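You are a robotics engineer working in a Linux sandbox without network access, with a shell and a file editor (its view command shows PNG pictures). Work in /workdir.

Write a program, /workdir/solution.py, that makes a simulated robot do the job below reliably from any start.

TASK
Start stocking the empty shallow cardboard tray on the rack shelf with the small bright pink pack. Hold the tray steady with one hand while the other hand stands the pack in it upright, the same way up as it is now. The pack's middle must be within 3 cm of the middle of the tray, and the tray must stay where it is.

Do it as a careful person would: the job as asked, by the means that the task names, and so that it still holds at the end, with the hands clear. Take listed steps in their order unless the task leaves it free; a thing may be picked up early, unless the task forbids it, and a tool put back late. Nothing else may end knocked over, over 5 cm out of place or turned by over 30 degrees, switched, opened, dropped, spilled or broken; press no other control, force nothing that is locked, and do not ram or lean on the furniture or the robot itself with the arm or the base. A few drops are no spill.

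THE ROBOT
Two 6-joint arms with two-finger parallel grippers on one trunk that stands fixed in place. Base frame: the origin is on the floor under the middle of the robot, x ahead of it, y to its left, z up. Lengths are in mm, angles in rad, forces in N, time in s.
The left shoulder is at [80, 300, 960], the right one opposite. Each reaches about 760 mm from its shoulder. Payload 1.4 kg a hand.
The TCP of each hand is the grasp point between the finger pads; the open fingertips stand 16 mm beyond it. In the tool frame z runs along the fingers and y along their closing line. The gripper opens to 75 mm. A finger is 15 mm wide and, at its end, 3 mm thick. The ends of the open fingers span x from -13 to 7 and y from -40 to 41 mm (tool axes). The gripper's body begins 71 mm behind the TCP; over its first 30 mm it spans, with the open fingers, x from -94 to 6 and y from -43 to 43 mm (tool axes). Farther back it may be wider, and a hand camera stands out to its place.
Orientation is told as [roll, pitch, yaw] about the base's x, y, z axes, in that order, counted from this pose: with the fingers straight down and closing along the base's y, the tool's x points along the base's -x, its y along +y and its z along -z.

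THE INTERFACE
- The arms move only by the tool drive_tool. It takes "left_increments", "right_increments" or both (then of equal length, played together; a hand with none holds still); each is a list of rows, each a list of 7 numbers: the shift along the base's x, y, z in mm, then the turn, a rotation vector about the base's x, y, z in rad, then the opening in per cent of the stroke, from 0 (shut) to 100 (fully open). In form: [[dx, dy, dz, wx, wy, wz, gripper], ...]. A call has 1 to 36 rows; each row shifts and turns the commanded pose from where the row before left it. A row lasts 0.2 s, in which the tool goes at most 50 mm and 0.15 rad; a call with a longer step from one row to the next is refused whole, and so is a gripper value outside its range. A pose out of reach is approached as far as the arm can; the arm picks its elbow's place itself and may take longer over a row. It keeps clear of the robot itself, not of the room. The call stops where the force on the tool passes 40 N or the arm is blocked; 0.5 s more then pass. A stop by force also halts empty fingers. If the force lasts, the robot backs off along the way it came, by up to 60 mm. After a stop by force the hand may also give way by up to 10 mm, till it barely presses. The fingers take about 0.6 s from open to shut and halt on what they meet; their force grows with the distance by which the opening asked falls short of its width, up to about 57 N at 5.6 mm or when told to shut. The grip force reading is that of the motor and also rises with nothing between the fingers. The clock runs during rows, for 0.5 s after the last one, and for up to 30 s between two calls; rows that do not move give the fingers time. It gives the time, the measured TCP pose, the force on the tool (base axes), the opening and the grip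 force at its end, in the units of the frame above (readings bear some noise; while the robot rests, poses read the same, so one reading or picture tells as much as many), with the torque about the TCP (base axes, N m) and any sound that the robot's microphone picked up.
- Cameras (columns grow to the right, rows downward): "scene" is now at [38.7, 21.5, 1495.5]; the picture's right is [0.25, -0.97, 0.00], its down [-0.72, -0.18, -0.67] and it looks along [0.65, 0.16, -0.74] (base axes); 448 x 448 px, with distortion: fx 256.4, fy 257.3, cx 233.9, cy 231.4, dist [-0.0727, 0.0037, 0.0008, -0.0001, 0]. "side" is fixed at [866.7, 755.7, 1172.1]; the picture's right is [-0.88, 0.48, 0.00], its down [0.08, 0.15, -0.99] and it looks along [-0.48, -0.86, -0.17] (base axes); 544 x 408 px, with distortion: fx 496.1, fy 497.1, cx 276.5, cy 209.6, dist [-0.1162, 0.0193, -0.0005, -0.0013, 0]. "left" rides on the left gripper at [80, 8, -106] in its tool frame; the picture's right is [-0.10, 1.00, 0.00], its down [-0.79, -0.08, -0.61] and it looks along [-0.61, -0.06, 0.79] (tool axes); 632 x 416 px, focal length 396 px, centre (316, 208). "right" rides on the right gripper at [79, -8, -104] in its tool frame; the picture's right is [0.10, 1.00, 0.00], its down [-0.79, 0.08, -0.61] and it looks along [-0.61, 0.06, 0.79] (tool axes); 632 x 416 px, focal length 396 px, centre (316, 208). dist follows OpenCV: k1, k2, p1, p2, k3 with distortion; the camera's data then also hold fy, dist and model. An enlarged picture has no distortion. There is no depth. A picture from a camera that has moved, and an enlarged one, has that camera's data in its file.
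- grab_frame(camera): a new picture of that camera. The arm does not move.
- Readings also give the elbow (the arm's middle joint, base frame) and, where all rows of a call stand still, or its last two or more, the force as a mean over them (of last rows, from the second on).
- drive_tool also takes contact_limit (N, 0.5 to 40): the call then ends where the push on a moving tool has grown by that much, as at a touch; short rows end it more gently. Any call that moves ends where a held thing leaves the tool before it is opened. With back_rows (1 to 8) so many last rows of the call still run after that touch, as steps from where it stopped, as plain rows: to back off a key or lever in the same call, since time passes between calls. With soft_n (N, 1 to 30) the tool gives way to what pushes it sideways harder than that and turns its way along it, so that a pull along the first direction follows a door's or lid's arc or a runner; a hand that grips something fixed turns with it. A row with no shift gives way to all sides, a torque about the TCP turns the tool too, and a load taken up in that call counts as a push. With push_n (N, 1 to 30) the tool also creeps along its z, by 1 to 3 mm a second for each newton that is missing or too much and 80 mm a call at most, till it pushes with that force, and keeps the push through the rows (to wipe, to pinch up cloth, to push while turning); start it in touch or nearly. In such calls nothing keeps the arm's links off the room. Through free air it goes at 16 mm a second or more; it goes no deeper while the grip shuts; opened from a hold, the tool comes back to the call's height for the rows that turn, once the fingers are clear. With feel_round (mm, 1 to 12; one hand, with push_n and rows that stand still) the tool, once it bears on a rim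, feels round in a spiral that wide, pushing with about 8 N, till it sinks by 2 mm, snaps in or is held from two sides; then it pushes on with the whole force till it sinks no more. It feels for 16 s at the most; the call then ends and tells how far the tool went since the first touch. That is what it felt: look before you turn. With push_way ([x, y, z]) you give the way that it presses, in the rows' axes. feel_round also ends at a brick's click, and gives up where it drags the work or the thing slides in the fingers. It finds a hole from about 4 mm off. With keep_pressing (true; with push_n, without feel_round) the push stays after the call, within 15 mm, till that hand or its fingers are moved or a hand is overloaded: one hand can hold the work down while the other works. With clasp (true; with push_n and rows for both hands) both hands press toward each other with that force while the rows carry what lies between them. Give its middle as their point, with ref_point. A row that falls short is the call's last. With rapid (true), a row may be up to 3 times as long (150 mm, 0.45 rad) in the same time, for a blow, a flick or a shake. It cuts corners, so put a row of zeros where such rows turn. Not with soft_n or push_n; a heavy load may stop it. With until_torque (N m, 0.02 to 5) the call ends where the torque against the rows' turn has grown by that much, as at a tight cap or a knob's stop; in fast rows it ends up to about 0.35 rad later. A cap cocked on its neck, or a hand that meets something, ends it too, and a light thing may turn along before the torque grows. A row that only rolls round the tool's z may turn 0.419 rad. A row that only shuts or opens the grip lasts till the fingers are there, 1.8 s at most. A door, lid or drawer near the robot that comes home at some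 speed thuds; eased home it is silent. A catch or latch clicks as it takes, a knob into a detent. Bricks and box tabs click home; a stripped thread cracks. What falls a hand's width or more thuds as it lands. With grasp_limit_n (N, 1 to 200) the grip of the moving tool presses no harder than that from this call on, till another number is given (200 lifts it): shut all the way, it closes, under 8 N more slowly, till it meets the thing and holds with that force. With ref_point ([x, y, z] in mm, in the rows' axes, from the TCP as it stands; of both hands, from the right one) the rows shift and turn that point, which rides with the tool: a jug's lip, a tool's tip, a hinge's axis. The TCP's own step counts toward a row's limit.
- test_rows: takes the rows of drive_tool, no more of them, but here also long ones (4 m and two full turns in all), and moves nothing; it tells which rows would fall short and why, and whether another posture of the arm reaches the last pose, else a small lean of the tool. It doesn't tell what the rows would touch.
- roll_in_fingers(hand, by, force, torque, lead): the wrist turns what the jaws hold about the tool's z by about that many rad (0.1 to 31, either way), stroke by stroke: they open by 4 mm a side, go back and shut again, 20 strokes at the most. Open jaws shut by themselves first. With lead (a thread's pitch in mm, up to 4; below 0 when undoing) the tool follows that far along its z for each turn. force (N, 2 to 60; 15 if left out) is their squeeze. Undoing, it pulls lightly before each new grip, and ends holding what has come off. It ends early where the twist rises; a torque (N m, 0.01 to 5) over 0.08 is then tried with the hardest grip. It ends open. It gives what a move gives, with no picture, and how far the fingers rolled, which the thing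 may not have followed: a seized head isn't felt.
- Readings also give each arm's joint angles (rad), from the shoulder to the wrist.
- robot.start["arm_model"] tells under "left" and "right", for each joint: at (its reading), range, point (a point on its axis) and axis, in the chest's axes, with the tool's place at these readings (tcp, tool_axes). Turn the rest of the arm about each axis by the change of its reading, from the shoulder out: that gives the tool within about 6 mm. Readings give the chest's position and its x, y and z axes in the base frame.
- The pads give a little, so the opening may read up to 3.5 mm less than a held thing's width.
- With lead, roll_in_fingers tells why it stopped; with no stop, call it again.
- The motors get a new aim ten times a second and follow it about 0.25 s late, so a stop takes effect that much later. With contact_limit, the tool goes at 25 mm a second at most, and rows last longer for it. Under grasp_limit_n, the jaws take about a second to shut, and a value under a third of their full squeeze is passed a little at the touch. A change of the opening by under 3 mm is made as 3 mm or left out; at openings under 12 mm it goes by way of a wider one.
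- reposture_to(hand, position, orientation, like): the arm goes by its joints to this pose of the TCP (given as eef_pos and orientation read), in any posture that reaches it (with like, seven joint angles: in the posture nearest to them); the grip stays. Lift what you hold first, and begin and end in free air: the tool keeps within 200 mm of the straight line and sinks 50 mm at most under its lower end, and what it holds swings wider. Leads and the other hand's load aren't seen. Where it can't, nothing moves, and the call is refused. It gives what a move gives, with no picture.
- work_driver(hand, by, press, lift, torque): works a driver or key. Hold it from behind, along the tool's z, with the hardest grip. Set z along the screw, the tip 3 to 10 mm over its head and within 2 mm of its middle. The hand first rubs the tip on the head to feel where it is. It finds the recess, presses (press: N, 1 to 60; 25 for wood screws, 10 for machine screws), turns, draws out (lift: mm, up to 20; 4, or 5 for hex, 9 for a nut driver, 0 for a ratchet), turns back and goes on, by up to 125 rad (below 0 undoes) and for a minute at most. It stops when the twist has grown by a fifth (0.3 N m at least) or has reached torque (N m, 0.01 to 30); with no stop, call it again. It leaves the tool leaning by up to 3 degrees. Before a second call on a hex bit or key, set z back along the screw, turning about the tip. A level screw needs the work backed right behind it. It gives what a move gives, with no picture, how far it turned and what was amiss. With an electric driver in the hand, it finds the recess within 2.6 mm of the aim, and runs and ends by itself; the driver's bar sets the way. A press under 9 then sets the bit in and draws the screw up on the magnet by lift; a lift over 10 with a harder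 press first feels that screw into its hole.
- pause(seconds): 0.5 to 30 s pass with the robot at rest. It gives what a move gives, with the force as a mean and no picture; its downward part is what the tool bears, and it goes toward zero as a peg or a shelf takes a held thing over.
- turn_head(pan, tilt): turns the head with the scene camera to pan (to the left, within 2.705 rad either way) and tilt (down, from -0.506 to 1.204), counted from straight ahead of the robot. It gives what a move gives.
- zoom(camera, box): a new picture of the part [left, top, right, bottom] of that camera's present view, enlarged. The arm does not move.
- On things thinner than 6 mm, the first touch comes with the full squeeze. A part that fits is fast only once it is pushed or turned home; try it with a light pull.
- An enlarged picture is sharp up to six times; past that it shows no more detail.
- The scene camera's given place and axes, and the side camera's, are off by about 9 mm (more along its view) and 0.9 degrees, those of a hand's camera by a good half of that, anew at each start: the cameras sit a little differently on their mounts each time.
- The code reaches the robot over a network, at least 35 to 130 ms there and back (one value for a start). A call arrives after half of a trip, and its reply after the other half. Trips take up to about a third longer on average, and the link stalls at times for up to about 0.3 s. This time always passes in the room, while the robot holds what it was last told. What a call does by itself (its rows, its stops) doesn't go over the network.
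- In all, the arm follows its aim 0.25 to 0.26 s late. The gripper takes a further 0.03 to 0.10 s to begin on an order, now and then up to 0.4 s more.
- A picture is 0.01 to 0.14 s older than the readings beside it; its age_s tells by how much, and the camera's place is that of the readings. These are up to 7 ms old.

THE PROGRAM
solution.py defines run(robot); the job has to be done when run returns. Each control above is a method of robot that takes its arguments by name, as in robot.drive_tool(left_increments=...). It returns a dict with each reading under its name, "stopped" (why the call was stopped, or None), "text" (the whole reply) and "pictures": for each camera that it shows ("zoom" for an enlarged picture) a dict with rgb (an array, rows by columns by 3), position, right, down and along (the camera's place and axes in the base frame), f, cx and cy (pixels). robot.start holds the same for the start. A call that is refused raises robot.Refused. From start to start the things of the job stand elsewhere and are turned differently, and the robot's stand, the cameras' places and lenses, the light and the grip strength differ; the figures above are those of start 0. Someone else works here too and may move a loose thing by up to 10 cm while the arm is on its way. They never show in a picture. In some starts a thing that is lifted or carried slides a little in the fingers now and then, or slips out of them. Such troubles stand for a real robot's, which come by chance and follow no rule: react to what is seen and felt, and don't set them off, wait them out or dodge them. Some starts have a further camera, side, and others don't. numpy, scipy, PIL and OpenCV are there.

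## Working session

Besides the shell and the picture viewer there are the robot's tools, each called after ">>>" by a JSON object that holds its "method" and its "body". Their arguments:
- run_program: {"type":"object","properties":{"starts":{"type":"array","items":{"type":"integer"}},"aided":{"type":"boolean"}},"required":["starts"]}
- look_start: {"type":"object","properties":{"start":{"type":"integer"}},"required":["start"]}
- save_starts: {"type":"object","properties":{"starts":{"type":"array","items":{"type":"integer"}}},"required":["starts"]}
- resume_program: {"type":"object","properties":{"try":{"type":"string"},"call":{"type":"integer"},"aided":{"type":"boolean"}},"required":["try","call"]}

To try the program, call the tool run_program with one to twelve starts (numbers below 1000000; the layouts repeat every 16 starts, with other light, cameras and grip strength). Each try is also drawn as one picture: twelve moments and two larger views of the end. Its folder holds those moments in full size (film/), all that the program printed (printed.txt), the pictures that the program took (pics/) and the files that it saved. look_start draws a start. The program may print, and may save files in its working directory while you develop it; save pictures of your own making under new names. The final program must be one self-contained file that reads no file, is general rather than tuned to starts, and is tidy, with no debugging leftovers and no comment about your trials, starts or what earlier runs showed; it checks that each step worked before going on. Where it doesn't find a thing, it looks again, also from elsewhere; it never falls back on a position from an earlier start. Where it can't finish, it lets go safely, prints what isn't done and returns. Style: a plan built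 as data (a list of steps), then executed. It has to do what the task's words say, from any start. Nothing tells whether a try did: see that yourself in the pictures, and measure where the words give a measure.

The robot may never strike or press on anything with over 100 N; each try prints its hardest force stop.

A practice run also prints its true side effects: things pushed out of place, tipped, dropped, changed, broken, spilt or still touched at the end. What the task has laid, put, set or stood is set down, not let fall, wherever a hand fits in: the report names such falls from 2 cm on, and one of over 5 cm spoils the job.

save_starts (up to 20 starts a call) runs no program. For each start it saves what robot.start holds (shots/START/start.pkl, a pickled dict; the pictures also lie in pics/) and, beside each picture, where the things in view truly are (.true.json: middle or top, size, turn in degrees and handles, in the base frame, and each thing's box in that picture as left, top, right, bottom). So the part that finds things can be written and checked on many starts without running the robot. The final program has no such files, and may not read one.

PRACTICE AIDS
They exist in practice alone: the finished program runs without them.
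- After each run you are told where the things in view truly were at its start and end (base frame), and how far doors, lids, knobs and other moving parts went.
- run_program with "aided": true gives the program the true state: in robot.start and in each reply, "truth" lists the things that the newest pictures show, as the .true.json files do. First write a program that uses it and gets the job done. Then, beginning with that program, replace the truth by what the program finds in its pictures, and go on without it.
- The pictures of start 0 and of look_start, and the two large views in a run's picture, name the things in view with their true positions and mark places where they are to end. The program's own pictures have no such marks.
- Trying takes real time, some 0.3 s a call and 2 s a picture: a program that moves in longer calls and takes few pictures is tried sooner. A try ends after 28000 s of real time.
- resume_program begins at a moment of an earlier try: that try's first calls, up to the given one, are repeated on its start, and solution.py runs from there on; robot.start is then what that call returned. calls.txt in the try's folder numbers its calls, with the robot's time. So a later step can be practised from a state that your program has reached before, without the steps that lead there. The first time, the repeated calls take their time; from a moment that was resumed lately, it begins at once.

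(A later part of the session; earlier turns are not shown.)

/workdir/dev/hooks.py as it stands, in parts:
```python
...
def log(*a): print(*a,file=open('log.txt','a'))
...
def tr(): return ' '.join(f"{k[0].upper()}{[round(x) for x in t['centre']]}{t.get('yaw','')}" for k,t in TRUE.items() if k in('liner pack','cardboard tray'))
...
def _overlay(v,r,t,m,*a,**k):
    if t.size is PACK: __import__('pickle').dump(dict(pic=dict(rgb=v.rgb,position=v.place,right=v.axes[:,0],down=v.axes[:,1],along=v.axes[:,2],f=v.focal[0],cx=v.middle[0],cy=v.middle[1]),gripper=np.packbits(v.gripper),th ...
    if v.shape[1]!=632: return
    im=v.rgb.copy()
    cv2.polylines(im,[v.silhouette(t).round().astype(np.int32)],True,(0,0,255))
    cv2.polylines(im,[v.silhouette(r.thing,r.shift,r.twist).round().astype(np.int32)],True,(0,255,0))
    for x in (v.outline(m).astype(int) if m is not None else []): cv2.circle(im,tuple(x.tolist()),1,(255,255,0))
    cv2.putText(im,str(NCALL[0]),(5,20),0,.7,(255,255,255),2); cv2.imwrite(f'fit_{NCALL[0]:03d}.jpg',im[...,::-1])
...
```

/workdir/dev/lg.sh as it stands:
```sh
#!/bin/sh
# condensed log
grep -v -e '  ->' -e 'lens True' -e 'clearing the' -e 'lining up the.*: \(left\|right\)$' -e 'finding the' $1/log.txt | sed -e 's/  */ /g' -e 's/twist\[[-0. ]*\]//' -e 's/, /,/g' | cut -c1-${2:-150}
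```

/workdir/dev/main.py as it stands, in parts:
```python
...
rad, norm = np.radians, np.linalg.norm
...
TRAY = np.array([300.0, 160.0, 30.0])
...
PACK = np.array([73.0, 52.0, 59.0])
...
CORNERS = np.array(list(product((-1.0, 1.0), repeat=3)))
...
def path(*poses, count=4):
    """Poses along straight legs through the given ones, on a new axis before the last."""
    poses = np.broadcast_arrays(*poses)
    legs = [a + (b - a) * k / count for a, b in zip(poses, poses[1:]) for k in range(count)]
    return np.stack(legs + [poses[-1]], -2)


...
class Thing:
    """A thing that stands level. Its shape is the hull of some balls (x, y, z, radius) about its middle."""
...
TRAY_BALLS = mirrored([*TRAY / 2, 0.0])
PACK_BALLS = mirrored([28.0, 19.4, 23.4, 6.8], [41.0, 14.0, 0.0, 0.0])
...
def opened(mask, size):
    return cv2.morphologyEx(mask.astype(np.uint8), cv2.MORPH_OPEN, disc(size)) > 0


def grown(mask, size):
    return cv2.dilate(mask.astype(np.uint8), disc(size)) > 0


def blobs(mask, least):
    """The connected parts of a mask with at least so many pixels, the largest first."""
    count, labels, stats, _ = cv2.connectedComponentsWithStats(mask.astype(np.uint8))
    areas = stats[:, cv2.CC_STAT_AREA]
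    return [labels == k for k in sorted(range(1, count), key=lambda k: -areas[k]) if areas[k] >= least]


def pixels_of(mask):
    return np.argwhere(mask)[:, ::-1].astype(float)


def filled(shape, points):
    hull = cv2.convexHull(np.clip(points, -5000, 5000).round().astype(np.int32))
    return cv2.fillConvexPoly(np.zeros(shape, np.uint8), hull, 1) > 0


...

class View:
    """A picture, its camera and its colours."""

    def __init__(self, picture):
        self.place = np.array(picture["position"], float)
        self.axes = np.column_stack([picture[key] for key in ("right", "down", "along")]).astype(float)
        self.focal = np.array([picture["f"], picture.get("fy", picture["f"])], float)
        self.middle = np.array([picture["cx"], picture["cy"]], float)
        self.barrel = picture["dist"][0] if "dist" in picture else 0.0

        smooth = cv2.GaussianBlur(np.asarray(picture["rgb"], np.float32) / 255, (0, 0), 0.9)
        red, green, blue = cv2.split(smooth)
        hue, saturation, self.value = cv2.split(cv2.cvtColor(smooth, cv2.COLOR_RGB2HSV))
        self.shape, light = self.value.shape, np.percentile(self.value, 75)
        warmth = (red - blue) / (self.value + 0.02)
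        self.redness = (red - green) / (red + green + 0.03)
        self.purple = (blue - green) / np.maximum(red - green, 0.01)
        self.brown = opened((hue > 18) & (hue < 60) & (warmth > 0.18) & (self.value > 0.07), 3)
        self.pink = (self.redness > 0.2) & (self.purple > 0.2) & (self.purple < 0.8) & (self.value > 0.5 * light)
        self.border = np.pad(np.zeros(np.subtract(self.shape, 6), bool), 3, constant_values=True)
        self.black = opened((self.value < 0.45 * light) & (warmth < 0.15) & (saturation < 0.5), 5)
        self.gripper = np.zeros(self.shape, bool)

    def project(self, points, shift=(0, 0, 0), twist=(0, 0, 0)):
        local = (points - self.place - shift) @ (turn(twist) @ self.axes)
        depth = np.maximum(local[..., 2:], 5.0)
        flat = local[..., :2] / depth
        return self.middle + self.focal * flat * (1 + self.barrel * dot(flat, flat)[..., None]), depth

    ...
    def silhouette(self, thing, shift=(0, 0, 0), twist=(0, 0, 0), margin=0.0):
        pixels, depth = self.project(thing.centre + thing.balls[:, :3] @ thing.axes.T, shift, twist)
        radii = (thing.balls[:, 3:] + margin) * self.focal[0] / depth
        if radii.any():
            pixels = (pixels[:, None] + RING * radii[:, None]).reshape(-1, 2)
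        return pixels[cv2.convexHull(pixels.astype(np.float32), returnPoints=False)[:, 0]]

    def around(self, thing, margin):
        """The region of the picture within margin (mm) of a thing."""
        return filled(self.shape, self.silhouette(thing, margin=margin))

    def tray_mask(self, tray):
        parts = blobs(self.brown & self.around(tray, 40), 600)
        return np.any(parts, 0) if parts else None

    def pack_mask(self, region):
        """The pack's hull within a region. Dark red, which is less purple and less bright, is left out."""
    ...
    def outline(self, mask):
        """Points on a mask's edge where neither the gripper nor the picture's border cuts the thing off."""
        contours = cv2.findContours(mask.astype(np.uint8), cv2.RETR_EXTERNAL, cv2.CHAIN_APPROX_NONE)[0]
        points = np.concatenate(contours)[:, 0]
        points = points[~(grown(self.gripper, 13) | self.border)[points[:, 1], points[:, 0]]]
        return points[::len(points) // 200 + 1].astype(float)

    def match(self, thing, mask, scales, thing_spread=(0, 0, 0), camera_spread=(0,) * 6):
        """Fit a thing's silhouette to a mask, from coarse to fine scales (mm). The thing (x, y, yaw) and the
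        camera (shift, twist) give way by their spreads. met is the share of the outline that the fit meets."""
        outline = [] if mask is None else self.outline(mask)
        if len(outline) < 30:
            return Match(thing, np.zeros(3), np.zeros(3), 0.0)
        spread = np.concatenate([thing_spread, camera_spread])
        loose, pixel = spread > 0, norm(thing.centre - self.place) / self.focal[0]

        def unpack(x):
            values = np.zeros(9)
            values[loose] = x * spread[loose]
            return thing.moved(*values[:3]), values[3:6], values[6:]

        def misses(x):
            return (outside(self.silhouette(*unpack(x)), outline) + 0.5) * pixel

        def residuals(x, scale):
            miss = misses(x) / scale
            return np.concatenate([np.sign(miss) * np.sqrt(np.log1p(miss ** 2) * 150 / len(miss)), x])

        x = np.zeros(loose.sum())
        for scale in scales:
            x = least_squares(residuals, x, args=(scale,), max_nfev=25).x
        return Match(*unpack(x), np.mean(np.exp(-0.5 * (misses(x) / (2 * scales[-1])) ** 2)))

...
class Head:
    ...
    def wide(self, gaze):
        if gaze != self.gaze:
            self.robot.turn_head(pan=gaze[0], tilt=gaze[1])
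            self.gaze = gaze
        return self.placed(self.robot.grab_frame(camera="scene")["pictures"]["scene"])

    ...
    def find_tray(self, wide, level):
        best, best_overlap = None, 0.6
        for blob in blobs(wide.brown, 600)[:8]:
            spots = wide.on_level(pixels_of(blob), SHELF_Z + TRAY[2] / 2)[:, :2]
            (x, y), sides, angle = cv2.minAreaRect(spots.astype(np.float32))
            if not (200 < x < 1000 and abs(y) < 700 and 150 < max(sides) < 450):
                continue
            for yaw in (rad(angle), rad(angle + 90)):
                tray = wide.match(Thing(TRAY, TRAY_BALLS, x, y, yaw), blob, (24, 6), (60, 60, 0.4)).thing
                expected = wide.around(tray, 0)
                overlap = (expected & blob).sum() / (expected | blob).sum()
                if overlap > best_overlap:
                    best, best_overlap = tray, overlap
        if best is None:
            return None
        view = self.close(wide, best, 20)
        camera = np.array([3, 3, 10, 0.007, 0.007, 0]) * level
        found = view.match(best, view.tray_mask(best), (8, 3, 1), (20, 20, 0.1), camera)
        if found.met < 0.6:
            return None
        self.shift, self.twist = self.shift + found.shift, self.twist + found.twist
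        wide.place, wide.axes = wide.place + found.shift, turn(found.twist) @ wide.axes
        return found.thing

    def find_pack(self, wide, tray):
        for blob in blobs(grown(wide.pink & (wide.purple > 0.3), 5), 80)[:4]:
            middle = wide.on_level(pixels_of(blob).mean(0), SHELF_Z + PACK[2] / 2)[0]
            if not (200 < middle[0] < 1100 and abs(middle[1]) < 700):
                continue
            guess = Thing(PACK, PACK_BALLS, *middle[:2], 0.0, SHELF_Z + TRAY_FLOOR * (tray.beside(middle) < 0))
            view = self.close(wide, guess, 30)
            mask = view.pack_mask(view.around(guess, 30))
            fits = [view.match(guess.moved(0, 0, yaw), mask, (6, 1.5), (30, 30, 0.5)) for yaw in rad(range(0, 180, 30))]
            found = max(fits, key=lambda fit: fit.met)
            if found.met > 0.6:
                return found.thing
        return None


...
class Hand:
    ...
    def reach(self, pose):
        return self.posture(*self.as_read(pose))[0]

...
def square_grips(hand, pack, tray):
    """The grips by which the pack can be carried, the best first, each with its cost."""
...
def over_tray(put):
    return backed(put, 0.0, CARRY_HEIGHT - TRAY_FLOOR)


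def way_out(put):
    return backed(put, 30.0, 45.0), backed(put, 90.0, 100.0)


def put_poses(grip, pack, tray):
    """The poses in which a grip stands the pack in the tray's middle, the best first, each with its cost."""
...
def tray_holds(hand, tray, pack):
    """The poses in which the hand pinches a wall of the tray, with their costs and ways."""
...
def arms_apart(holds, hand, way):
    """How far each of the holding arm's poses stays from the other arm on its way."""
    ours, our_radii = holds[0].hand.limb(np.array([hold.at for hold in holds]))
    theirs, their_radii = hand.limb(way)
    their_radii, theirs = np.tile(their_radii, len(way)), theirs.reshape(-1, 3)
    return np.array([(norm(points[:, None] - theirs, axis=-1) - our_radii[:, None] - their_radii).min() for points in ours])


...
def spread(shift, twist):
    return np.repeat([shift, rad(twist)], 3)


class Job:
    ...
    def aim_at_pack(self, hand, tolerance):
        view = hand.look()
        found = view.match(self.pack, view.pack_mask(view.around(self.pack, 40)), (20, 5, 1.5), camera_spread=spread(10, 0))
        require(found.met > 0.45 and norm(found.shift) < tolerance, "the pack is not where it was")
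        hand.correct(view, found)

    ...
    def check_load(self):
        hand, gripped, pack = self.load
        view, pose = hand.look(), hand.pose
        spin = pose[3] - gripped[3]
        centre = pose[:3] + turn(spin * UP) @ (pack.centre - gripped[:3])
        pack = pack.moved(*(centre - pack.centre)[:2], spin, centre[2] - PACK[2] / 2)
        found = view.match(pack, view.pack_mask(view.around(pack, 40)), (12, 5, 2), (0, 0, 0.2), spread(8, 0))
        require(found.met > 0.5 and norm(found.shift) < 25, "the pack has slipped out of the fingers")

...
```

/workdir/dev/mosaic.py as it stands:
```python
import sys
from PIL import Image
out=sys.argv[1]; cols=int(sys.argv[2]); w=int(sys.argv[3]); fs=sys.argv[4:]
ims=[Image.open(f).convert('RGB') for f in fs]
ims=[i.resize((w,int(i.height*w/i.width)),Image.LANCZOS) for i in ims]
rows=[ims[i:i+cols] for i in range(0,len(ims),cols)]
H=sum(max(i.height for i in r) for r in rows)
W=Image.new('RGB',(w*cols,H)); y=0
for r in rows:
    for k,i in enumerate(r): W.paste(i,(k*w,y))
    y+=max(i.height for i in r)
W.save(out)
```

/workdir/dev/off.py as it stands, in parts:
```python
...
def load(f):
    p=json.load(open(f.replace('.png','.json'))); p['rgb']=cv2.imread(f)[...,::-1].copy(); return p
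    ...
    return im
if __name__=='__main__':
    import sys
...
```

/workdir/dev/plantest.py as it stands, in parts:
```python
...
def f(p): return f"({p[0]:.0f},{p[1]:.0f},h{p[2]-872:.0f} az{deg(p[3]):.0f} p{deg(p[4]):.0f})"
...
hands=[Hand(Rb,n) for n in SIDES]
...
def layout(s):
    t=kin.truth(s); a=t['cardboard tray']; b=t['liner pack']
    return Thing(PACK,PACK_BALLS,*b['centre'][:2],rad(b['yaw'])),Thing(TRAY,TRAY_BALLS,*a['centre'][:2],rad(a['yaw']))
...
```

>>> {"method": "run_program", "body": {"starts": [1,2,4,7,8,9], "aided": true}}

```text
start 1: the program ran to its end; ended at 134 s after 97 calls; force stops 0; side effects: none; picture: runs/019_start1/film.png
truly, at the start (base frame, mm): cardboard tray middle [515.0, 177.0, 887.0], turned 97.0 degrees; liner pack middle [672.0, -16.0, 902.0], turned 159.0 degrees; delivery tray top [515.0, 177.0, 876.0], turned 97.0 degrees; black flask flip lid middle [494.0, -354.0, 532.0], turned to 0.5 degrees (shut 0.0, open 125.0); black flask lock ring middle [463.0, -329.0, 511.0], turned to 0.0 degrees (shut 0.0, open 120.0); black flask button middle [464.0, -330.0, 504.0], slid to -0.0 (shut 0.0, open 3.0); black flask head middle [493.0, -353.0, 504.0], turned -128.0 degrees; green flask lock ring middle [462.0, -441.0, 507.0], turned to 0.0 degrees (shut 0.0, open 120.0); green flask flip lid middle [492.0, -458.0, 527.0], turned to 0.6 degrees (shut 0.0, open 125.0); green flask button middle [463.0, -441.0, 500.0], slid to -0.0 (shut 0.0, open 3.0)
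truly, at the end (base frame, mm): cardboard tray middle [517.0, 179.0, 887.0], turned 98.0 degrees; liner pack middle [510.0, 179.0, 907.0]; delivery tray top [517.0, 179.0, 876.0], turned 98.0 degrees
truly, parts that move: black flask flip lid turns from 0 (shut) to 125 (open) degrees: 0.5 at the start, 0.5 to 0.5 on the way, 0.5 at the end; black flask lock ring turns from 0 (shut) to 120 (open) degrees: 0 at the start, 0 to 0 on the way, 0 at the end; black flask button slides from 0 (shut) to 3 (open) mm: -0 at the start, -0 to -0 on the way, -0 at the end; green flask lock ring turns from 0 (shut) to 120 (open) degrees: 0 at the start, 0 to 0 on the way, 0 at the end; green flask flip lid turns from 0 (shut) to 125 (open) degrees: 0.6 at the start, 0.6 to 0.6 on the way, 0.6 at the end; green flask button slides from 0 (shut) to 3 (open) mm: -0 at the start, -0 to -0 on the way, -0 at the end
The pack stands in the middle of the tray.

start 2: the program ran to its end; ended at 134 s after 81 calls; force stops 0; side effects: none; picture: runs/019_start2/film.png
truly, at the start (base frame, mm): cardboard tray middle [432.0, 230.0, 887.0], turned -100.0 degrees; liner pack middle [596.0, 172.0, 902.0], turned -175.0 degrees; delivery tray top [432.0, 230.0, 876.0], turned -100.0 degrees
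truly, at the end (base frame, mm): cardboard tray middle [432.0, 230.0, 887.0], turned -100.0 degrees; liner pack middle [588.0, 196.0, 903.0]; delivery tray top [432.0, 230.0, 876.0], turned -100.0 degrees
holding the tray: the tray is not where it was
holding the tray: the tray is not where it was
holding the tray: the tray is not where it was
holding the tray: the tray is not where it was
Not done: the pack does not stand in the middle of the tray.

start 4: the program crashed; ended at 21 s after 12 calls; force stops 0; side effects: none; picture: runs/019_start4/film.png
truly, at the start (base frame, mm): cardboard tray middle [441.0, 58.0, 887.0], turned -174.0 degrees; liner pack middle [669.0, 38.0, 902.0], turned -82.0 degrees; delivery tray top [441.0, 58.0, 876.0], turned -174.0 degrees
truly, at the end (base frame, mm): cardboard tray middle [441.0, 58.0, 887.0], turned -174.0 degrees; liner pack middle [669.0, 38.0, 902.0], turned -82.0 degrees; delivery tray top [441.0, 58.0, 876.0], turned -174.0 degrees
lining up the right hand: the right hand did not get through: out of reach
Traceback (most recent call last):
  File "solution.py", line 873, in run
    execute(lining_up_plan(job))
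    ~~~~~~~^^^^^^^^^^^^^^^^^^^^^
  File "solution.py", line 933, in execute
    try: _execute([st])
         ~~~~~~~~^^^^^^
  File "solution.py", line 862, in execute
    raise Trouble(f"{step.name}: {trouble}") from None
<run_path>.Trouble: lining up the right hand: the right hand did not get through: out of reach

During handling of the above exception, another exception occurred:

Traceback (most recent call last):
  File "solution.py", line 937, in run
    try: _run(Proxy(robot))
         ~~~~^^^^^^^^^^^^^^
  File "solution.py", line 877, in run
    job.let_go()
    ~~~~~~~~~~^^
  File "solution.py", line 819, in let_go
    self.park(hand)
    ~~~~~~~~~^^^^^^
  File "solution.py", line 719, in park
    hand.go(*legs, hand.parked, step=45.0)
    ~~~~~~~^^^^^^^^^^^^^^^^^^^^^^^^^^^^^^^
  File "solution.py", line 455, in go
    return self.drive([self.as_read(pose) for pose in legs], rest=2)
           ~~~~~~~~~~^^^^^^^^^^^^^^^^^^^^^^^^^^^^^^^^^^^^^^^^^^^^^^^
  File "solution.py", line 443, in drive
    require("left the tool" in why, f"the {self.name} hand did not get through: {why}")
    ~~~~~~~^^^^^^^^^^^^^^^^^^^^^^^^^^^^^^^^^^^^^^^^^^^^^^^^^^^^^^^^^^^^^^^^^^^^^^^^^^^^
  File "solution.py", line 37, in require
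    raise Trouble(complaint)
<run_path>.Trouble: the right hand did not get through: out of reach

start 7: the program crashed; ended at 278 s after 192 calls; force stops 0; side effects: delivery tray is still touched; picture: runs/019_start7/film.png
truly, at the start (base frame, mm): cardboard tray middle [454.0, 7.0, 887.0], turned -87.0 degrees; liner pack middle [593.0, 15.0, 902.0], turned -178.0 degrees; delivery tray top [454.0, 7.0, 876.0], turned -87.0 degrees; black flask flip lid middle [444.0, -404.0, 532.0], turned to 0.5 degrees (shut 0.0, open 125.0); black flask lock ring middle [413.0, -379.0, 511.0], turned to 0.0 degrees (shut 0.0, open 120.0); black flask button middle [414.0, -380.0, 504.0], slid to -0.0 (shut 0.0, open 3.0); black flask head middle [443.0, -403.0, 504.0], turned -128.0 degrees; green flask flip lid middle [442.0, -508.0, 527.0], turned to 0.6 degrees (shut 0.0, open 125.0); green flask lock ring middle [412.0, -491.0, 507.0], turned to 0.0 degrees (shut 0.0, open 120.0); green flask button middle [413.0, -491.0, 500.0], slid to -0.0 (shut 0.0, open 3.0)
truly, at the end (base frame, mm): cardboard tray middle [453.0, 10.0, 887.0], turned -86.0 degrees; liner pack middle [593.0, 15.0, 902.0], turned -178.0 degrees; delivery tray top [453.0, 10.0, 876.0], turned -86.0 degrees; day pad pack middle [810.0, -142.0, 914.0], turned -87.0 degrees; long pad pack middle [809.0, 1.0, 913.0], turned -92.0 degrees; day pad pack middle [881.0, -148.0, 913.0], turned -88.0 degrees; long pad pack middle [864.0, 0.0, 913.0], turned -93.0 degrees; soap pump middle [414.0, -27.0, 480.0], slid to -0.0 (shut 0.0, open 13.0)
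truly, parts that move: black flask flip lid turns from 0 (shut) to 125 (open) degrees: 0.5 at the start, 0.5 to 0.5 on the way, 0.5 at the end; black flask lock ring turns from 0 (shut) to 120 (open) degrees: 0 at the start, 0 to 0 on the way, 0 at the end; black flask button slides from 0 (shut) to 3 (open) mm: -0 at the start, -0 to -0 on the way, -0 at the end; green flask flip lid turns from 0 (shut) to 125 (open) degrees: 0.6 at the start, 0.6 to 0.6 on the way, 0.6 at the end; green flask lock ring turns from 0 (shut) to 120 (open) degrees: 0 at the start, 0 to 0 on the way, 0 at the end; green flask button slides from 0 (shut) to 3 (open) mm: -0 at the start, -0 to -0 on the way, -0 at the end; soap pump slides from 0 (shut) to 13 (open) mm: -0 at the start, -0 to -0 on the way, -0 at the end
taking the pack: the pack is not where it was
taking the pack: the pack is not where it was
taking the pack: the pack is not where it was
taking the pack: the pack is not where it was
taking the pack: the pack is not where it was
Traceback (most recent call last):
  File "solution.py", line 874, in run
    execute(working_plan(job))
    ~~~~~~~^^^^^^^^^^^^^^^^^^^
  File "solution.py", line 933, in execute
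    try: _execute([st])
         ~~~~~~~~^^^^^^
  File "solution.py", line 862, in execute
    raise Trouble(f"{step.name}: {trouble}") from None
<run_path>.Trouble: taking the pack: the pack is not where it was

During handling of the above exception, another exception occurred:

Traceback (most recent call last):
  File "solution.py", line 937, in run
    try: _run(Proxy(robot))
         ~~~~^^^^^^^^^^^^^^
  File "solution.py", line 877, in run
    job.let_go()
    ~~~~~~~~~~^^
  File "solution.py", line 819, in let_go
    self.park(hand)
    ~~~~~~~~~^^^^^^
  File "solution.py", line 719, in park
    hand.go(*legs, hand.parked, step=45.0)
    ~~~~~~~^^^^^^^^^^^^^^^^^^^^^^^^^^^^^^^
  File "solution.py", line 455, in go
    return self.drive([self.as_read(pose) for pose in legs], rest=2)
           ~~~~~~~~~~^^^^^^^^^^^^^^^^^^^^^^^^^^^^^^^^^^^^^^^^^^^^^^^
  File "solution.py", line 443, in drive
    require("left the tool" in why, f"the {self.name} hand did not get through: {why}")
    ~~~~~~~^^^^^^^^^^^^^^^^^^^^^^^^^^^^^^^^^^^^^^^^^^^^^^^^^^^^^^^^^^^^^^^^^^^^^^^^^^^^
  File "solution.py", line 37, in require
    raise Trouble(complaint)
<run_path>.Trouble: the left hand did not get through: out of reach

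start 8: the program ran to its end; ended at 191 s after 116 calls; force stops 0; side effects: none; picture: runs/019_start8/film.png
truly, at the start (base frame, mm): cardboard tray middle [473.0, 201.0, 887.0], turned -96.0 degrees; liner pack middle [670.0, 105.0, 902.0], turned 22.0 degrees; delivery tray top [473.0, 201.0, 876.0], turned -96.0 degrees; black flask flip lid middle [444.0, -354.0, 532.0], turned to 0.5 degrees (shut 0.0, open 125.0); black flask lock ring middle [413.0, -329.0, 511.0], turned to 0.0 degrees (shut 0.0, open 120.0); black flask button middle [414.0, -330.0, 504.0], slid to -0.0 (shut 0.0, open 3.0); black flask head middle [443.0, -353.0, 504.0], turned -128.0 degrees; green flask flip lid middle [442.0, -458.0, 527.0], turned to 0.6 degrees (shut 0.0, open 125.0); green flask lock ring middle [412.0, -441.0, 507.0], turned to 0.0 degrees (shut 0.0, open 120.0); green flask button middle [413.0, -441.0, 500.0], slid to -0.0 (shut 0.0, open 3.0); green flask head middle [442.0, -458.0, 500.0], turned -120.0 degrees
truly, at the end (base frame, mm): cardboard tray middle [473.0, 201.0, 887.0], turned -96.0 degrees; liner pack middle [619.0, 142.0, 903.0]; delivery tray top [473.0, 201.0, 876.0], turned -96.0 degrees
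truly, parts that move: black flask flip lid turns from 0 (shut) to 125 (open) degrees: 0.5 at the start, 0.5 to 0.5 on the way, 0.5 at the end; black flask lock ring turns from 0 (shut) to 120 (open) degrees: 0 at the start, 0 to 0 on the way, 0 at the end; black flask button slides from 0 (shut) to 3 (open) mm: -0 at the start, -0 to -0 on the way, -0 at the end; green flask flip lid turns from 0 (shut) to 125 (open) degrees: 0.6 at the start, 0.6 to 0.6 on the way, 0.6 at the end; green flask lock ring turns from 0 (shut) to 120 (open) degrees: 0 at the start, 0 to 0 on the way, 0 at the end; green flask button slides from 0 (shut) to 3 (open) mm: -0 at the start, -0 to -0 on the way, -0 at the end
holding the tray: the tray is not where it was
holding the tray: the tray is not where it was
holding the tray: the tray is not where it was
Not done: the pack does not stand in the middle of the tray.

start 9: the program ran to its end; ended at 146 s after 97 calls; force stops 0; side effects: none; picture: runs/019_start9/film.png
truly, at the start (base frame, mm): cardboard tray middle [443.0, 21.0, 887.0], turned 92.0 degrees; liner pack middle [667.0, 51.0, 902.0], turned -103.0 degrees; delivery tray top [443.0, 21.0, 876.0], turned 92.0 degrees; black flask flip lid middle [444.0, -404.0, 532.0], turned to 0.5 degrees (shut 0.0, open 125.0); black flask lock ring middle [413.0, -379.0, 511.0], turned to 0.0 degrees (shut 0.0, open 120.0); black flask button middle [414.0, -380.0, 504.0], slid to -0.0 (shut 0.0, open 3.0); black flask head middle [443.0, -403.0, 504.0], turned -128.0 degrees; green flask flip lid middle [442.0, -508.0, 527.0], turned to 0.6 degrees (shut 0.0, open 125.0); green flask lock ring middle [412.0, -491.0, 507.0], turned to 0.0 degrees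 (shut 0.0, open 120.0); green flask button middle [413.0, -491.0, 500.0], slid to -0.0 (shut 0.0, open 3.0)
truly, at the end (base frame, mm): cardboard tray middle [443.0, 20.0, 887.0], turned 92.0 degrees; liner pack middle [445.0, 26.0, 907.0]; delivery tray top [443.0, 20.0, 876.0], turned 92.0 degrees
truly, parts that move: black flask flip lid turns from 0 (shut) to 125 (open) degrees: 0.5 at the start, 0.5 to 0.5 on the way, 0.5 at the end; black flask lock ring turns from 0 (shut) to 120 (open) degrees: 0 at the start, 0 to 0 on the way, 0 at the end; black flask button slides from 0 (shut) to 3 (open) mm: -0 at the start, -0 to -0 on the way, -0 at the end; green flask flip lid turns from 0 (shut) to 125 (open) degrees: 0.6 at the start, 0.6 to 0.6 on the way, 0.6 at the end; green flask lock ring turns from 0 (shut) to 120 (open) degrees: 0 at the start, 0 to 0 on the way, 0 at the end; green flask button slides from 0 (shut) to 3 (open) mm: -0 at the start, -0 to -0 on the way, -0 at the end; soap pump slides from 0 (shut) to 13 (open) mm: -0 at the start, -0 to -0 on the way, -0 at the end
The pack stands in the middle of the tray.
```

```bash
cd /workdir && for s in 2 8; do dev/lg.sh runs/019_start$s | grep -v -e settle -e ' c[0-9]' -e 'match pack' -e grip| head -14 | cut -c1-120; echo; done; dev/lg.sh runs/019_start4 | head -8;  dev/lg.sh runs/019_start7 | grep -v -e settle | sed -n '/taking/,$p' | head -6; dev/lg.sh runs/019_start7 | grep -B8 -m1 Traceback;  python dev/mosaic.py dev/m.png 3 500 $(ls runs/019_start2/fit*.jpg | tail -3) $(ls runs/019_start8/fit*.jpg | tail -3) $(ls runs/019_start7/fit*.jpg | tail -3)
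```

```text
 survey tray [428,242,887 y81] pack [595,186,902 y6] C[432,230,887]-100.0 L[596,172,902]-175.0
 #7 match tray met0.99 shift[-13.1 14.7 1.3] twist[ 1.3 -1.2 -1.7] y81 C[432,230,887]-100.0 L[596,172,902]-175.0
 #10 match tray met0.99 shift[-7.1 5.2 -0.1] twist[-1.1 -1.1 -0.5] y81 C[432,230,887]-100.0 L[596,172,902]-175.0
#11 pinching the pack: left at(583,185,h40 az8 p34) o38
 !! 20 stopped in row 2 (left hand): the held thing left the tool; the commanded pose is now the measured one
#22 drawing the pack nearer: (581,192,h47 az8 p34) (576,210,h47 az-2 p34)
#28 setting the pack down: (576,210,h40 az-2 p34)
 survey tray [428,242,887 y81] pack [586,209,902 y-3] C[432,230,887]-100.0 L[588,196,903]
 #38 match tray met0.99 shift[-4.9 0.9 0.1] twist[-0.1 -0.1 -0.1] y81 C[432,230,887]-100.0 L[588,196,903]
 #41 match tray met0.99 shift[ 0.2 -1. 0.4] twist[ 0. 0.1 -0. ] y81 C[432,230,887]-100.0 L[588,196,903]
#42 holding the tray: right at(334,145,h28 az81 p48) o2
 #44 match tray met0.35 shift[ 21.2 28.6 -15.1]  y81 C[432,230,887]-100.0 L[588,196,903]
TROUBLE holding the tray: the tray is not where it was
 survey tray [428,242,887 y81] pack [587,210,902 y-3] C[432,230,887]-100.0 L[588,196,903]

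 survey tray [479,198,887 y83] pack [679,98,902 y20] C[473,201,887]-96.0 L[670,105,902]22.0
 #8 match tray met0.99 shift[-2.1 3. 3. ] twist[ 1.1 -0.1 -1.1] y83 C[473,201,887]-96.0 L[670,105,902]22.0
 #11 match tray met0.99 shift[-15.4 -1.6 5.8] twist[ 5.1 1.3 -5.9] y83 C[473,201,887]-96.0 L[670,105,902]22.0
#12 pinching the pack: left at(657,94,h40 az-3 p46) o44
 !! 28 stopped in row 2 (left hand): the held thing left the tool; the commanded pose is now the measured one
#30 drawing the pack nearer: (643,98,h47 az-3 p46) (610,117,h47 az-23 p46)
#38 setting the pack down: (610,117,h40 az-23 p46)
 survey tray [479,198,887 y83] pack [630,115,902 y-5] C[473,201,887]-96.0 L[623,120,903]
 #50 match tray met0.99 shift[-5.6 9. 4.3]  y83 C[473,201,887]-96.0 L[623,120,903]
 #53 match tray met0.99 shift[ 0.7 0.5 -0.6] twist[ 0.8 -1. -0.1] y83 C[473,201,887]-96.0 L[623,120,903]
#54 pinching the pack: left at(618,116,h40 az-3 p36) o39
#64 drawing the pack nearer: (617,124,h47 az-3 p36) (613,141,h47 az-3 p36)
#71 setting the pack down: (613,141,h40 az-3 p36)
 survey tray [479,198,887 y83] pack [626,137,902 y-4] C[473,201,887]-96.0 L[619,142,903]

 survey tray [441,64,887 y7] pack [671,45,902 y-81] C[441,58,887]-174.0 L[669,38,902]-82.0
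 #7 match tray met0.99 shift[-1.6 12.2 5.2] twist[ 2.4 1. -0.6] y7 C[441,58,887]-174.0 L[669,38,902]-82.0
 #10 match tray met0.62 shift[ 23.5 -8. -29.8] twist[ 5. 0.1 -0.5] y7 C[441,58,887]-174.0 L[669,38,902]-82.0
 !! 11 out of reach
TROUBLE lining up the right hand: the right hand did not get through: out of reach
 !! 12 out of reach
Traceback (most recent call last):
 File "solution.py",line 873,in run
#21 taking the pack: left at(592,13,h40 az3 p48) o42
 #23 match pack met0.79 shift[-3.3 -3.5 -8.2]  y3 C[454,8,887]-87.0 L[593,15,902]-178.0
 #29 match pack met0.74 shift[ 5. 0.5 -6.2]  y3 C[454,8,887]-87.0 L[593,15,902]-178.0
 #35 match pack met0.76 shift[-13.5 -1.5 11.3]  y3 C[454,8,887]-87.0 L[593,15,902]-178.0
TROUBLE taking the pack: the pack is not where it was
 #37 grip right (21.5,) 21.8 (451,-146,h28 az3 p23)
 #175 match pack met0.81 shift[-4.5 -6.2 -7.2]  y3 C[453,10,887]-87.0 L[593,15,902]-178.0
 #180 settle err [ 0.1 0.9 -2.5] [-0. -0.2]
 #181 match pack met0.73 shift[ 8.8 1.2 -9.5]  y3 C[453,10,887]-86.0 L[593,15,902]-178.0
 #183 settle err [-1.4 0.5 2.2] [ 0.2 -0.3]
 #190 settle err [-0. 0.6 -3.1] [-0.1 -0.2]
 #191 match pack met0.78 shift[-17.2 -0.8 12.7]  y3 C[453,10,887]-86.0 L[593,15,902]-178.0
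TROUBLE taking the pack: the pack is not where it was
 !! 192 out of reach
Traceback (most recent call last):
```

View /workdir/dev/m.png

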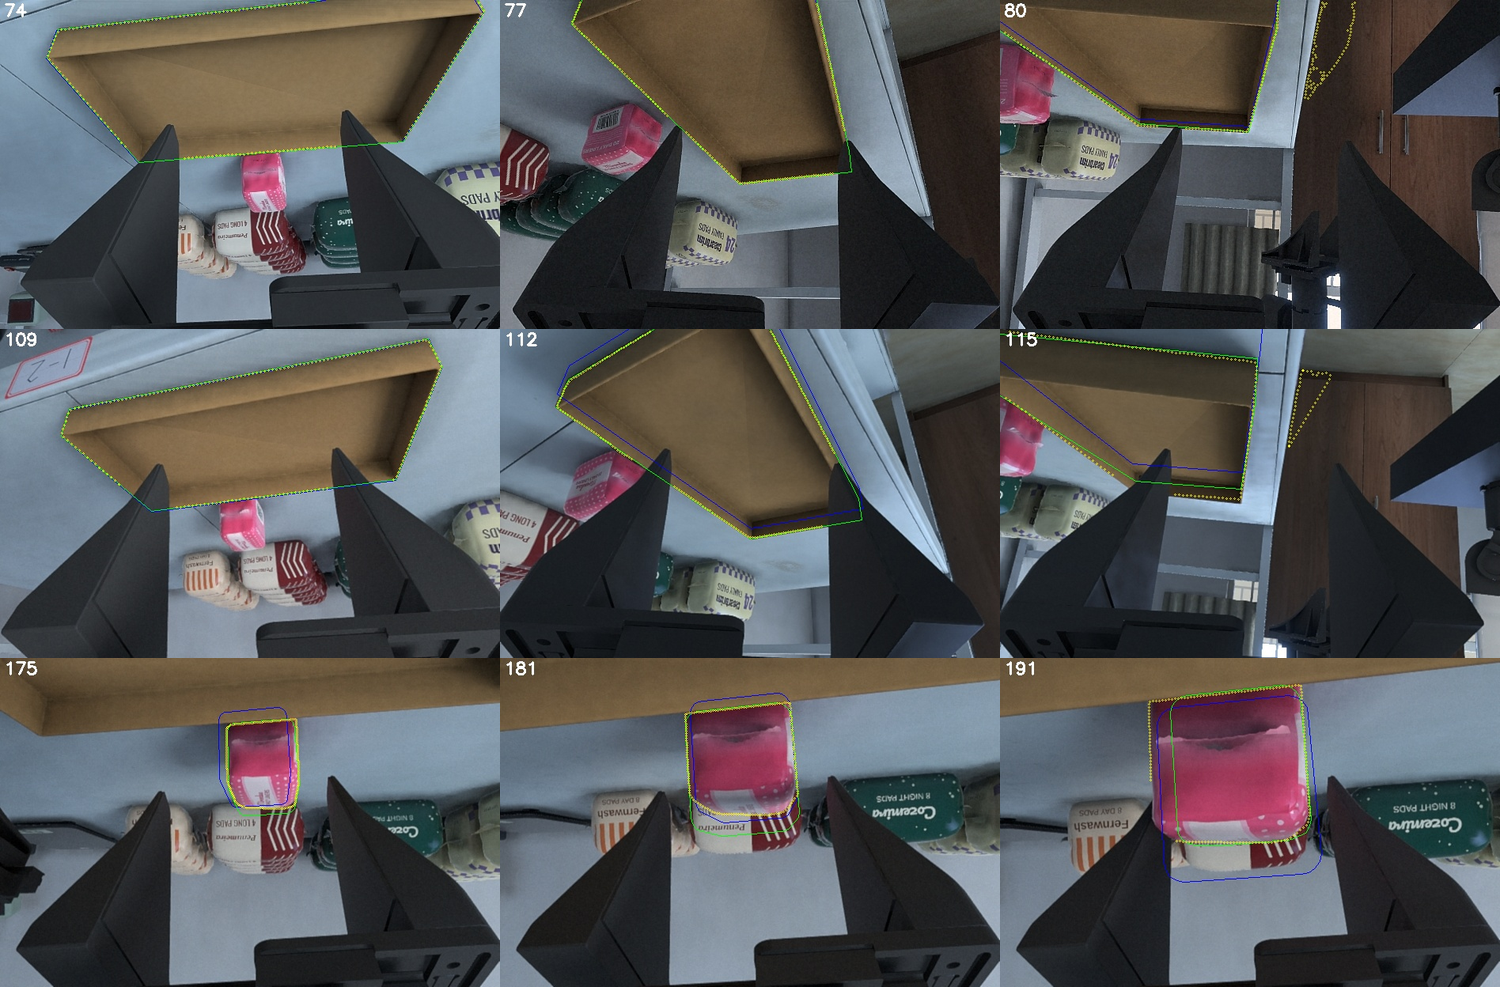

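```bash
cd /workdir/dev && cat > t6.py <<'EOF'
from plantest import *
for s in (1,2,8,14):
    pack,tray=layout(s); print(s)
    for hand,other in (hands,hands[::-1]):
        grips=square_grips(hand,pack,tray)
        if not grips: continue
        c,g=grips[0]; puts=put_poses(g,pack,tray); print(' ',hand.name,'grip',f(g.at),round(c,1),'puts',[(round(c,1),f(p)) for c,p in puts[:1]])
        holds=tray_holds(other,tray,pack)
        if not puts or not holds: print('   no holds',len(holds)); continue
        put=puts[0][1]
        way = path(hand.parked, g.look, g.at, over_tray(put), put, way_out(put)[1], hand.parked, count=3)
        ap=arms_apart([h for _,h in holds],hand,way)
        for k in list(range(3))+list(np.argsort(-ap)[:2]): print('     ',round(holds[k][0],1),f(holds[k][1].at),'reach',other.reach(holds[k][1].at).round(),'apart',ap[k].round())
EOF
python t6.py; python mosaic.py m.png 2 600 ../runs/019_start4/fit_0{07,10}.jpg
```

```text
1
  left grip (669,-15,h40 az-28 p56) 2.2 puts [(np.float64(0.5), '(512,177,h44 az-15 p56)')]
      0.5 (507,26,h29 az7 p33) reach 32.0 apart -40.0
      0.6 (533,30,h29 az7 p38) reach 30.0 apart -45.0
      0.6 (520,28,h29 az7 p38) reach 40.0 apart -39.0
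      1.7 (450,58,h28 az97 p43) reach 47.0 apart -10.0
      2.1 (450,58,h28 az97 p48) reach 59.0 apart -10.0
2
  left grip (593,172,h40 az5 p34) 0.1 puts [(np.float64(0.0), '(429,231,h44 az-11 p34)')]
      0.5 (342,171,h29 az80 p33) reach 41.0 apart -36.0
      0.5 (336,135,h29 az80 p23) reach 33.0 apart -31.0
      0.5 (348,208,h29 az80 p38) reach 30.0 apart -43.0
      2.5 (367,91,h29 az-10 p28) reach 34.0 apart 10.0
      1.8 (393,86,h28 az-10 p48) reach 65.0 apart 9.0
8
  left grip (659,101,h40 az15 p50) 2.5 puts [(np.float64(0.5), '(461,202,h44 az-13 p50)')]
      0.6 (387,136,h29 az84 p33) reach 37.0 apart -62.0
      0.7 (391,173,h29 az84 p38) reach 28.0 apart -70.0
      0.7 (383,100,h29 az84 p23) reach 29.0 apart -59.0
      1.5 (387,136,h28 az84 p48) reach 92.0 apart -14.0
      1.0 (383,100,h29 az84 p38) reach 82.0 apart -17.0
14
  left grip (592,-124,h40 az-22 p56) 2.0 puts [(np.float64(0.9), '(423,-173,h44 az-32 p56)')]
      0.0 (430,-323,h29 az2 p23) reach 166.0 apart 43.0
      0.0 (430,-323,h29 az2 p18) reach 146.0 apart 43.0
      0.1 (444,-323,h29 az2 p23) reach 154.0 apart 43.0
      0.7 (470,-322,h29 az2 p8) reach 72.0 apart 60.0
      0.5 (470,-322,h29 az2 p13) reach 91.0 apart 58.0
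  right grip (592,-124,h40 az-29 p38) 0.1 puts [(np.float64(0.4), '(422,-176,h44 az19 p38)')]
      0.3 (345,-141,h29 az-88 p28) reach 38.0 apart -48.0
      0.4 (347,-178,h29 az-88 p33) reach 28.0 apart -55.0
      0.4 (420,-27,h29 az2 p23) reach 48.0 apart -47.0
      0.7 (343,-68,h29 az-88 p28) reach 91.0 apart -5.0
      0.9 (343,-68,h29 az-88 p33) reach 108.0 apart -7.0
```

View /workdir/dev/m.png

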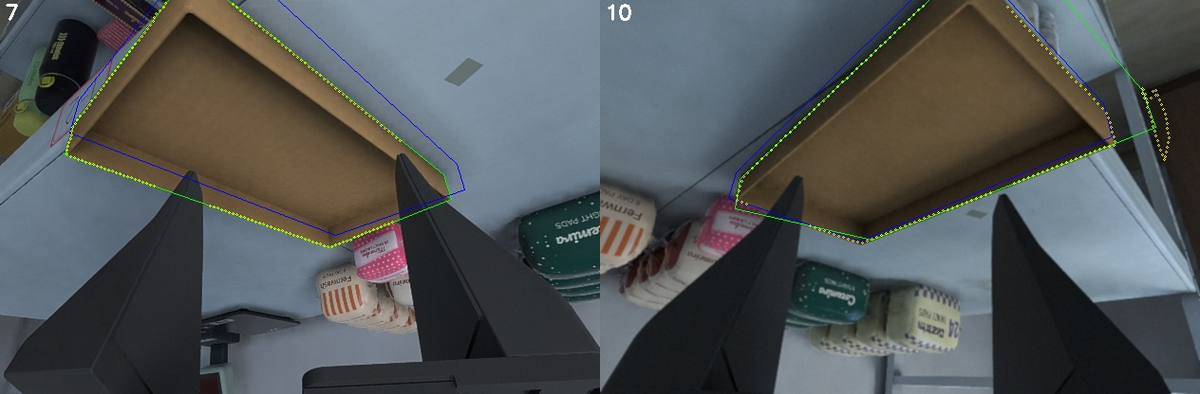

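```bash
cd /workdir && python - <<'EOF'
s=open('dev/main.py').read()
def rep(a,b,n=1):
    global s
    assert s.count(a)>=1,a
    s=s.replace(a,b)
a=s.index("    def tray_mask(self"); b=s.index("    def match(self")
s=s[:a]+'''    def edge(self, mask, hidden=False):
        """Points on a mask's edge where nothing cuts the thing off."""
        contours = cv2.findContours(mask.astype(np.uint8), cv2.RETR_EXTERNAL, cv2.CHAIN_APPROX_NONE)[0]
        points = np.concatenate([*contours, np.zeros((0, 1, 2), int)])[:, 0]
        points = points[~(grown(self.gripper | hidden, 13) | self.border)[points[:, 1], points[:, 0]]]
        return points[::len(points) // 250 + 1].astype(float)

    def tray_edge(self, tray):
        expected = self.around(tray, 0)
        parts = [blob for blob in blobs(self.brown & self.around(tray, 40), 600) if expected[blob].mean() > 0.5]
        return self.edge(np.any([np.zeros(self.shape, bool), *parts], 0))

    def pack_edge(self, pack, tray, margin):
        """The edge of what is pink within margin (mm) of a pack. Dark red, which is less purple, is left out,
        and so are the edges of the white print and of tray walls that stand in front."""
        region = self.around(pack, margin)
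        seed = self.pink & region
        if seed.sum() < 60:
            return np.zeros((0, 2))
        seed &= self.value >= np.percentile(self.value[seed], 60)
        mask = region & (self.red > RED * np.median(self.red[seed])) & (self.purple > np.median(self.purple[seed]) - 0.12)
        parts = [blob for blob in blobs(opened(mask, 5), 30) if (blob & seed).sum() > 0.02 * seed.sum()]
        if not parts:
            return np.zeros((0, 2))
        mask &= grown(np.any(parts, 0), 5)
        depth = cv2.distanceTransform(filled(self.shape, pixels_of(mask)).astype(np.uint8), cv2.DIST_L2, 3)
        return self.edge(mask | (depth > DEEP * depth.max()), (depth > DEEP * depth.max() + 6) | self.walls_before(pack, tray))

    def walls_before(self, pack, tray):
        """The region of the tray's walls that stand between the camera and the pack."""
        region = np.zeros(self.shape, bool)
        camera, middle = (np.array([self.place, pack.centre]) - tray.centre) @ tray.axes
        for axis, side in product((0, 1), (-1, 1)):
            if (side * camera[axis] > TRAY[axis] / 2) != (side * middle[axis] > TRAY[axis] / 2):
                wall = CORNERS[CORNERS[:, axis] == side] * (TRAY / 2 + [0, 0, 6])
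                region |= filled(self.shape, self.project(tray.centre + wall @ tray.axes.T)[0])
        return region & self.brown

'''+s[b:]
rep("class View:","RED, DEEP = 0.25, 0.15\n\n\nclass View:")
rep("def match(self, thing, mask, scales","def match(self, thing, outline, scales")
rep("silhouette to a mask, from","silhouette to an outline, from")
rep("        outline = [] if mask is None else self.outline(mask)\n","")
rep('''        self.redness = (red - green) / (red + green + 0.03)
        self.purple = (blue - green) / np.maximum(red - green, 0.01)
''','''        self.red = red - green
        self.purple = (blue - green) / np.maximum(self.red, 0.01)
''')
rep("self.pink = (self.redness > 0.2) & (self.purple > 0.2) & (self.purple < 0.8) & (self.value > 0.5 * light)",
    "self.pink = (self.red > 0.2 * (red + green + 0.03)) & (np.abs(self.purple - 0.5) < 0.3) & (self.value > 0.5 * light)")
rep("yaw), blob, (24, 6)","yaw), wide.edge(blob), (24, 6)")
rep("view.tray_mask(","view.tray_edge(")
rep("mask = view.pack_mask(view.around(guess, 30))","edge = view.pack_edge(guess, tray, 30)")
rep("yaw), mask, (6, 1.5)","yaw), edge, (6, 1.5)")
rep("view.pack_mask(view.around(self.pack, 40))","view.pack_edge(self.pack, self.tray, 30)")
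rep("view.pack_mask(view.around(pack, 40))","view.pack_edge(pack, self.tray, 30)")
open('dev/main.py','w').write(s)
s=open('dev/hooks.py').read()
s=s.replace("(v.outline(m).astype(int) if m is not None else [])","m.astype(int)")
open('dev/hooks.py','w').write(s)
EOF
cd dev; cat > t7.py <<'EOF'
import glob,pickle,re,sys,json,os,main
from main import *
from multiprocessing import Pool
cv2.setNumThreads(1)
def data(runs):
    out=[]
    for d in runs:
        raw={}
        for f in glob.glob(d+'/pics/*t.png'):
            raw[cv2.imread(f)[::40,::40,::-1].tobytes()]=np.array(json.load(open(f[:-3]+'json'))['position'])
        seq=0; tr={}; cur=None
        for l in open(d+'/log.txt'):
            m=re.search(r'survey tray \[(-?\d+),(-?\d+),\d+ y(-?\d+)',l)
            if m: cur=[float(x) for x in m.groups()]
            if l.startswith('#'): seq+=1
            m=re.search(r'#(\d+) match pack',l)
            if m: tr[int(m.group(1))]=(seq,cur)
        for n,(seq,t) in tr.items():
            p=pickle.load(open(f'{d}/view_{n:03d}.pkl','rb'))
            if len(p['args'][0])>1: continue
            out.append((d[-10:],seq,n,p,t,raw[p['pic']['rgb'][::40,::40].tobytes()]))
    return out
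def one(a):
    (d,seq,n,p,t,raw),(main.RED,main.DEEP)=a
    v=View(p['pic']); v.gripper=np.unpackbits(p['gripper']).reshape(v.shape)>0
    pack=Thing(PACK,PACK_BALLS,*p['thing']); tray=Thing(TRAY,TRAY_BALLS,t[0],t[1],rad(t[2]))
    e=v.pack_edge(pack,tray,30); r=v.match(pack,e,(20,5,1.5),camera_spread=spread(10,0))
    im=p['pic']['rgb'].copy(); cv2.polylines(im,[v.silhouette(r.thing,r.shift,r.twist).round().astype(np.int32)],True,(0,255,0))
    for x in e.astype(int): cv2.circle(im,tuple(x.tolist()),1,(255,255,0))
    c=v.project(pack.centre)[0].round().astype(int); im=cv2.getRectSubPix(im,(280,280),(float(c[0]),float(c[1])))
    cv2.putText(im,f'{d[-2:]} {n} {r.met:.2f}',(5,20),0,.6,(255,255,255),2)
    return v.place+r.shift-raw,r.met,im
if __name__=='__main__':
    D=data(sorted(glob.glob('../runs/'+sys.argv[1]+'_*')))
    with Pool(6) as P:
      for par in eval(sys.argv[2]):
        R=P.map(one,[(x,par) for x in D]); G={}
        for x,r in zip(D,R): G.setdefault(x[:2],[]).append(r[0])
        dev=np.array([np.diff(g,axis=0) for g in G.values() if len(g)==3])
        print(par,len(dev),'mean',dev.mean(0).round(1).tolist(),'rms',np.sqrt((dev**2).mean(0)).round(1).tolist(),'met',np.percentile([r[1] for r in R],[0,10,50]).round(2))
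    ims=[r[2] for r in R]; keep=[i for i,x in enumerate(D) if not (x[0].endswith('7') and x[2]>60)][:30]; ims=[ims[i] for i in keep]
    while len(ims)%6: ims.append(ims[0]*0)
    cv2.imwrite('m.png',np.vstack([np.hstack(ims[i:i+6]) for i in range(0,len(ims),6)])[...,::-1])
EOF
nproc; python t7.py 019 "[(.1,.15),(.4,.15),(.25,.05),(.25,.3),(.25,.15)]"
```

```text
2
(0.1, 0.15) 12 mean [[1.4, 0.5, -0.6], [1.5, 0.4, 0.4]] rms [[3.4, 2.2, 2.1], [3.0, 1.8, 1.1]] met [0.79 0.85 0.94]
(0.4, 0.15) 12 mean [[2.8, 0.7, -0.8], [2.1, 0.4, -2.3]] rms [[4.2, 3.1, 3.0], [2.5, 2.0, 3.9]] met [0.66 0.77 0.86]
(0.25, 0.05) 12 mean [[2.8, 0.4, -1.2], [0.9, 0.8, 0.2]] rms [[4.0, 2.5, 2.1], [1.6, 2.0, 1.5]] met [0.85 0.91 0.95]
(0.25, 0.3) 12 mean [[2.7, 0.4, -1.4], [1.3, 1.2, 0.1]] rms [[4.1, 2.3, 2.2], [2.6, 2.1, 1.5]] met [0.62 0.75 0.81]
(0.25, 0.15) 12 mean [[2.7, 0.5, -1.3], [1.2, 0.8, -0.4]] rms [[3.9, 2.4, 2.3], [2.4, 1.8, 1.7]] met [0.73 0.81 0.9 ]
```

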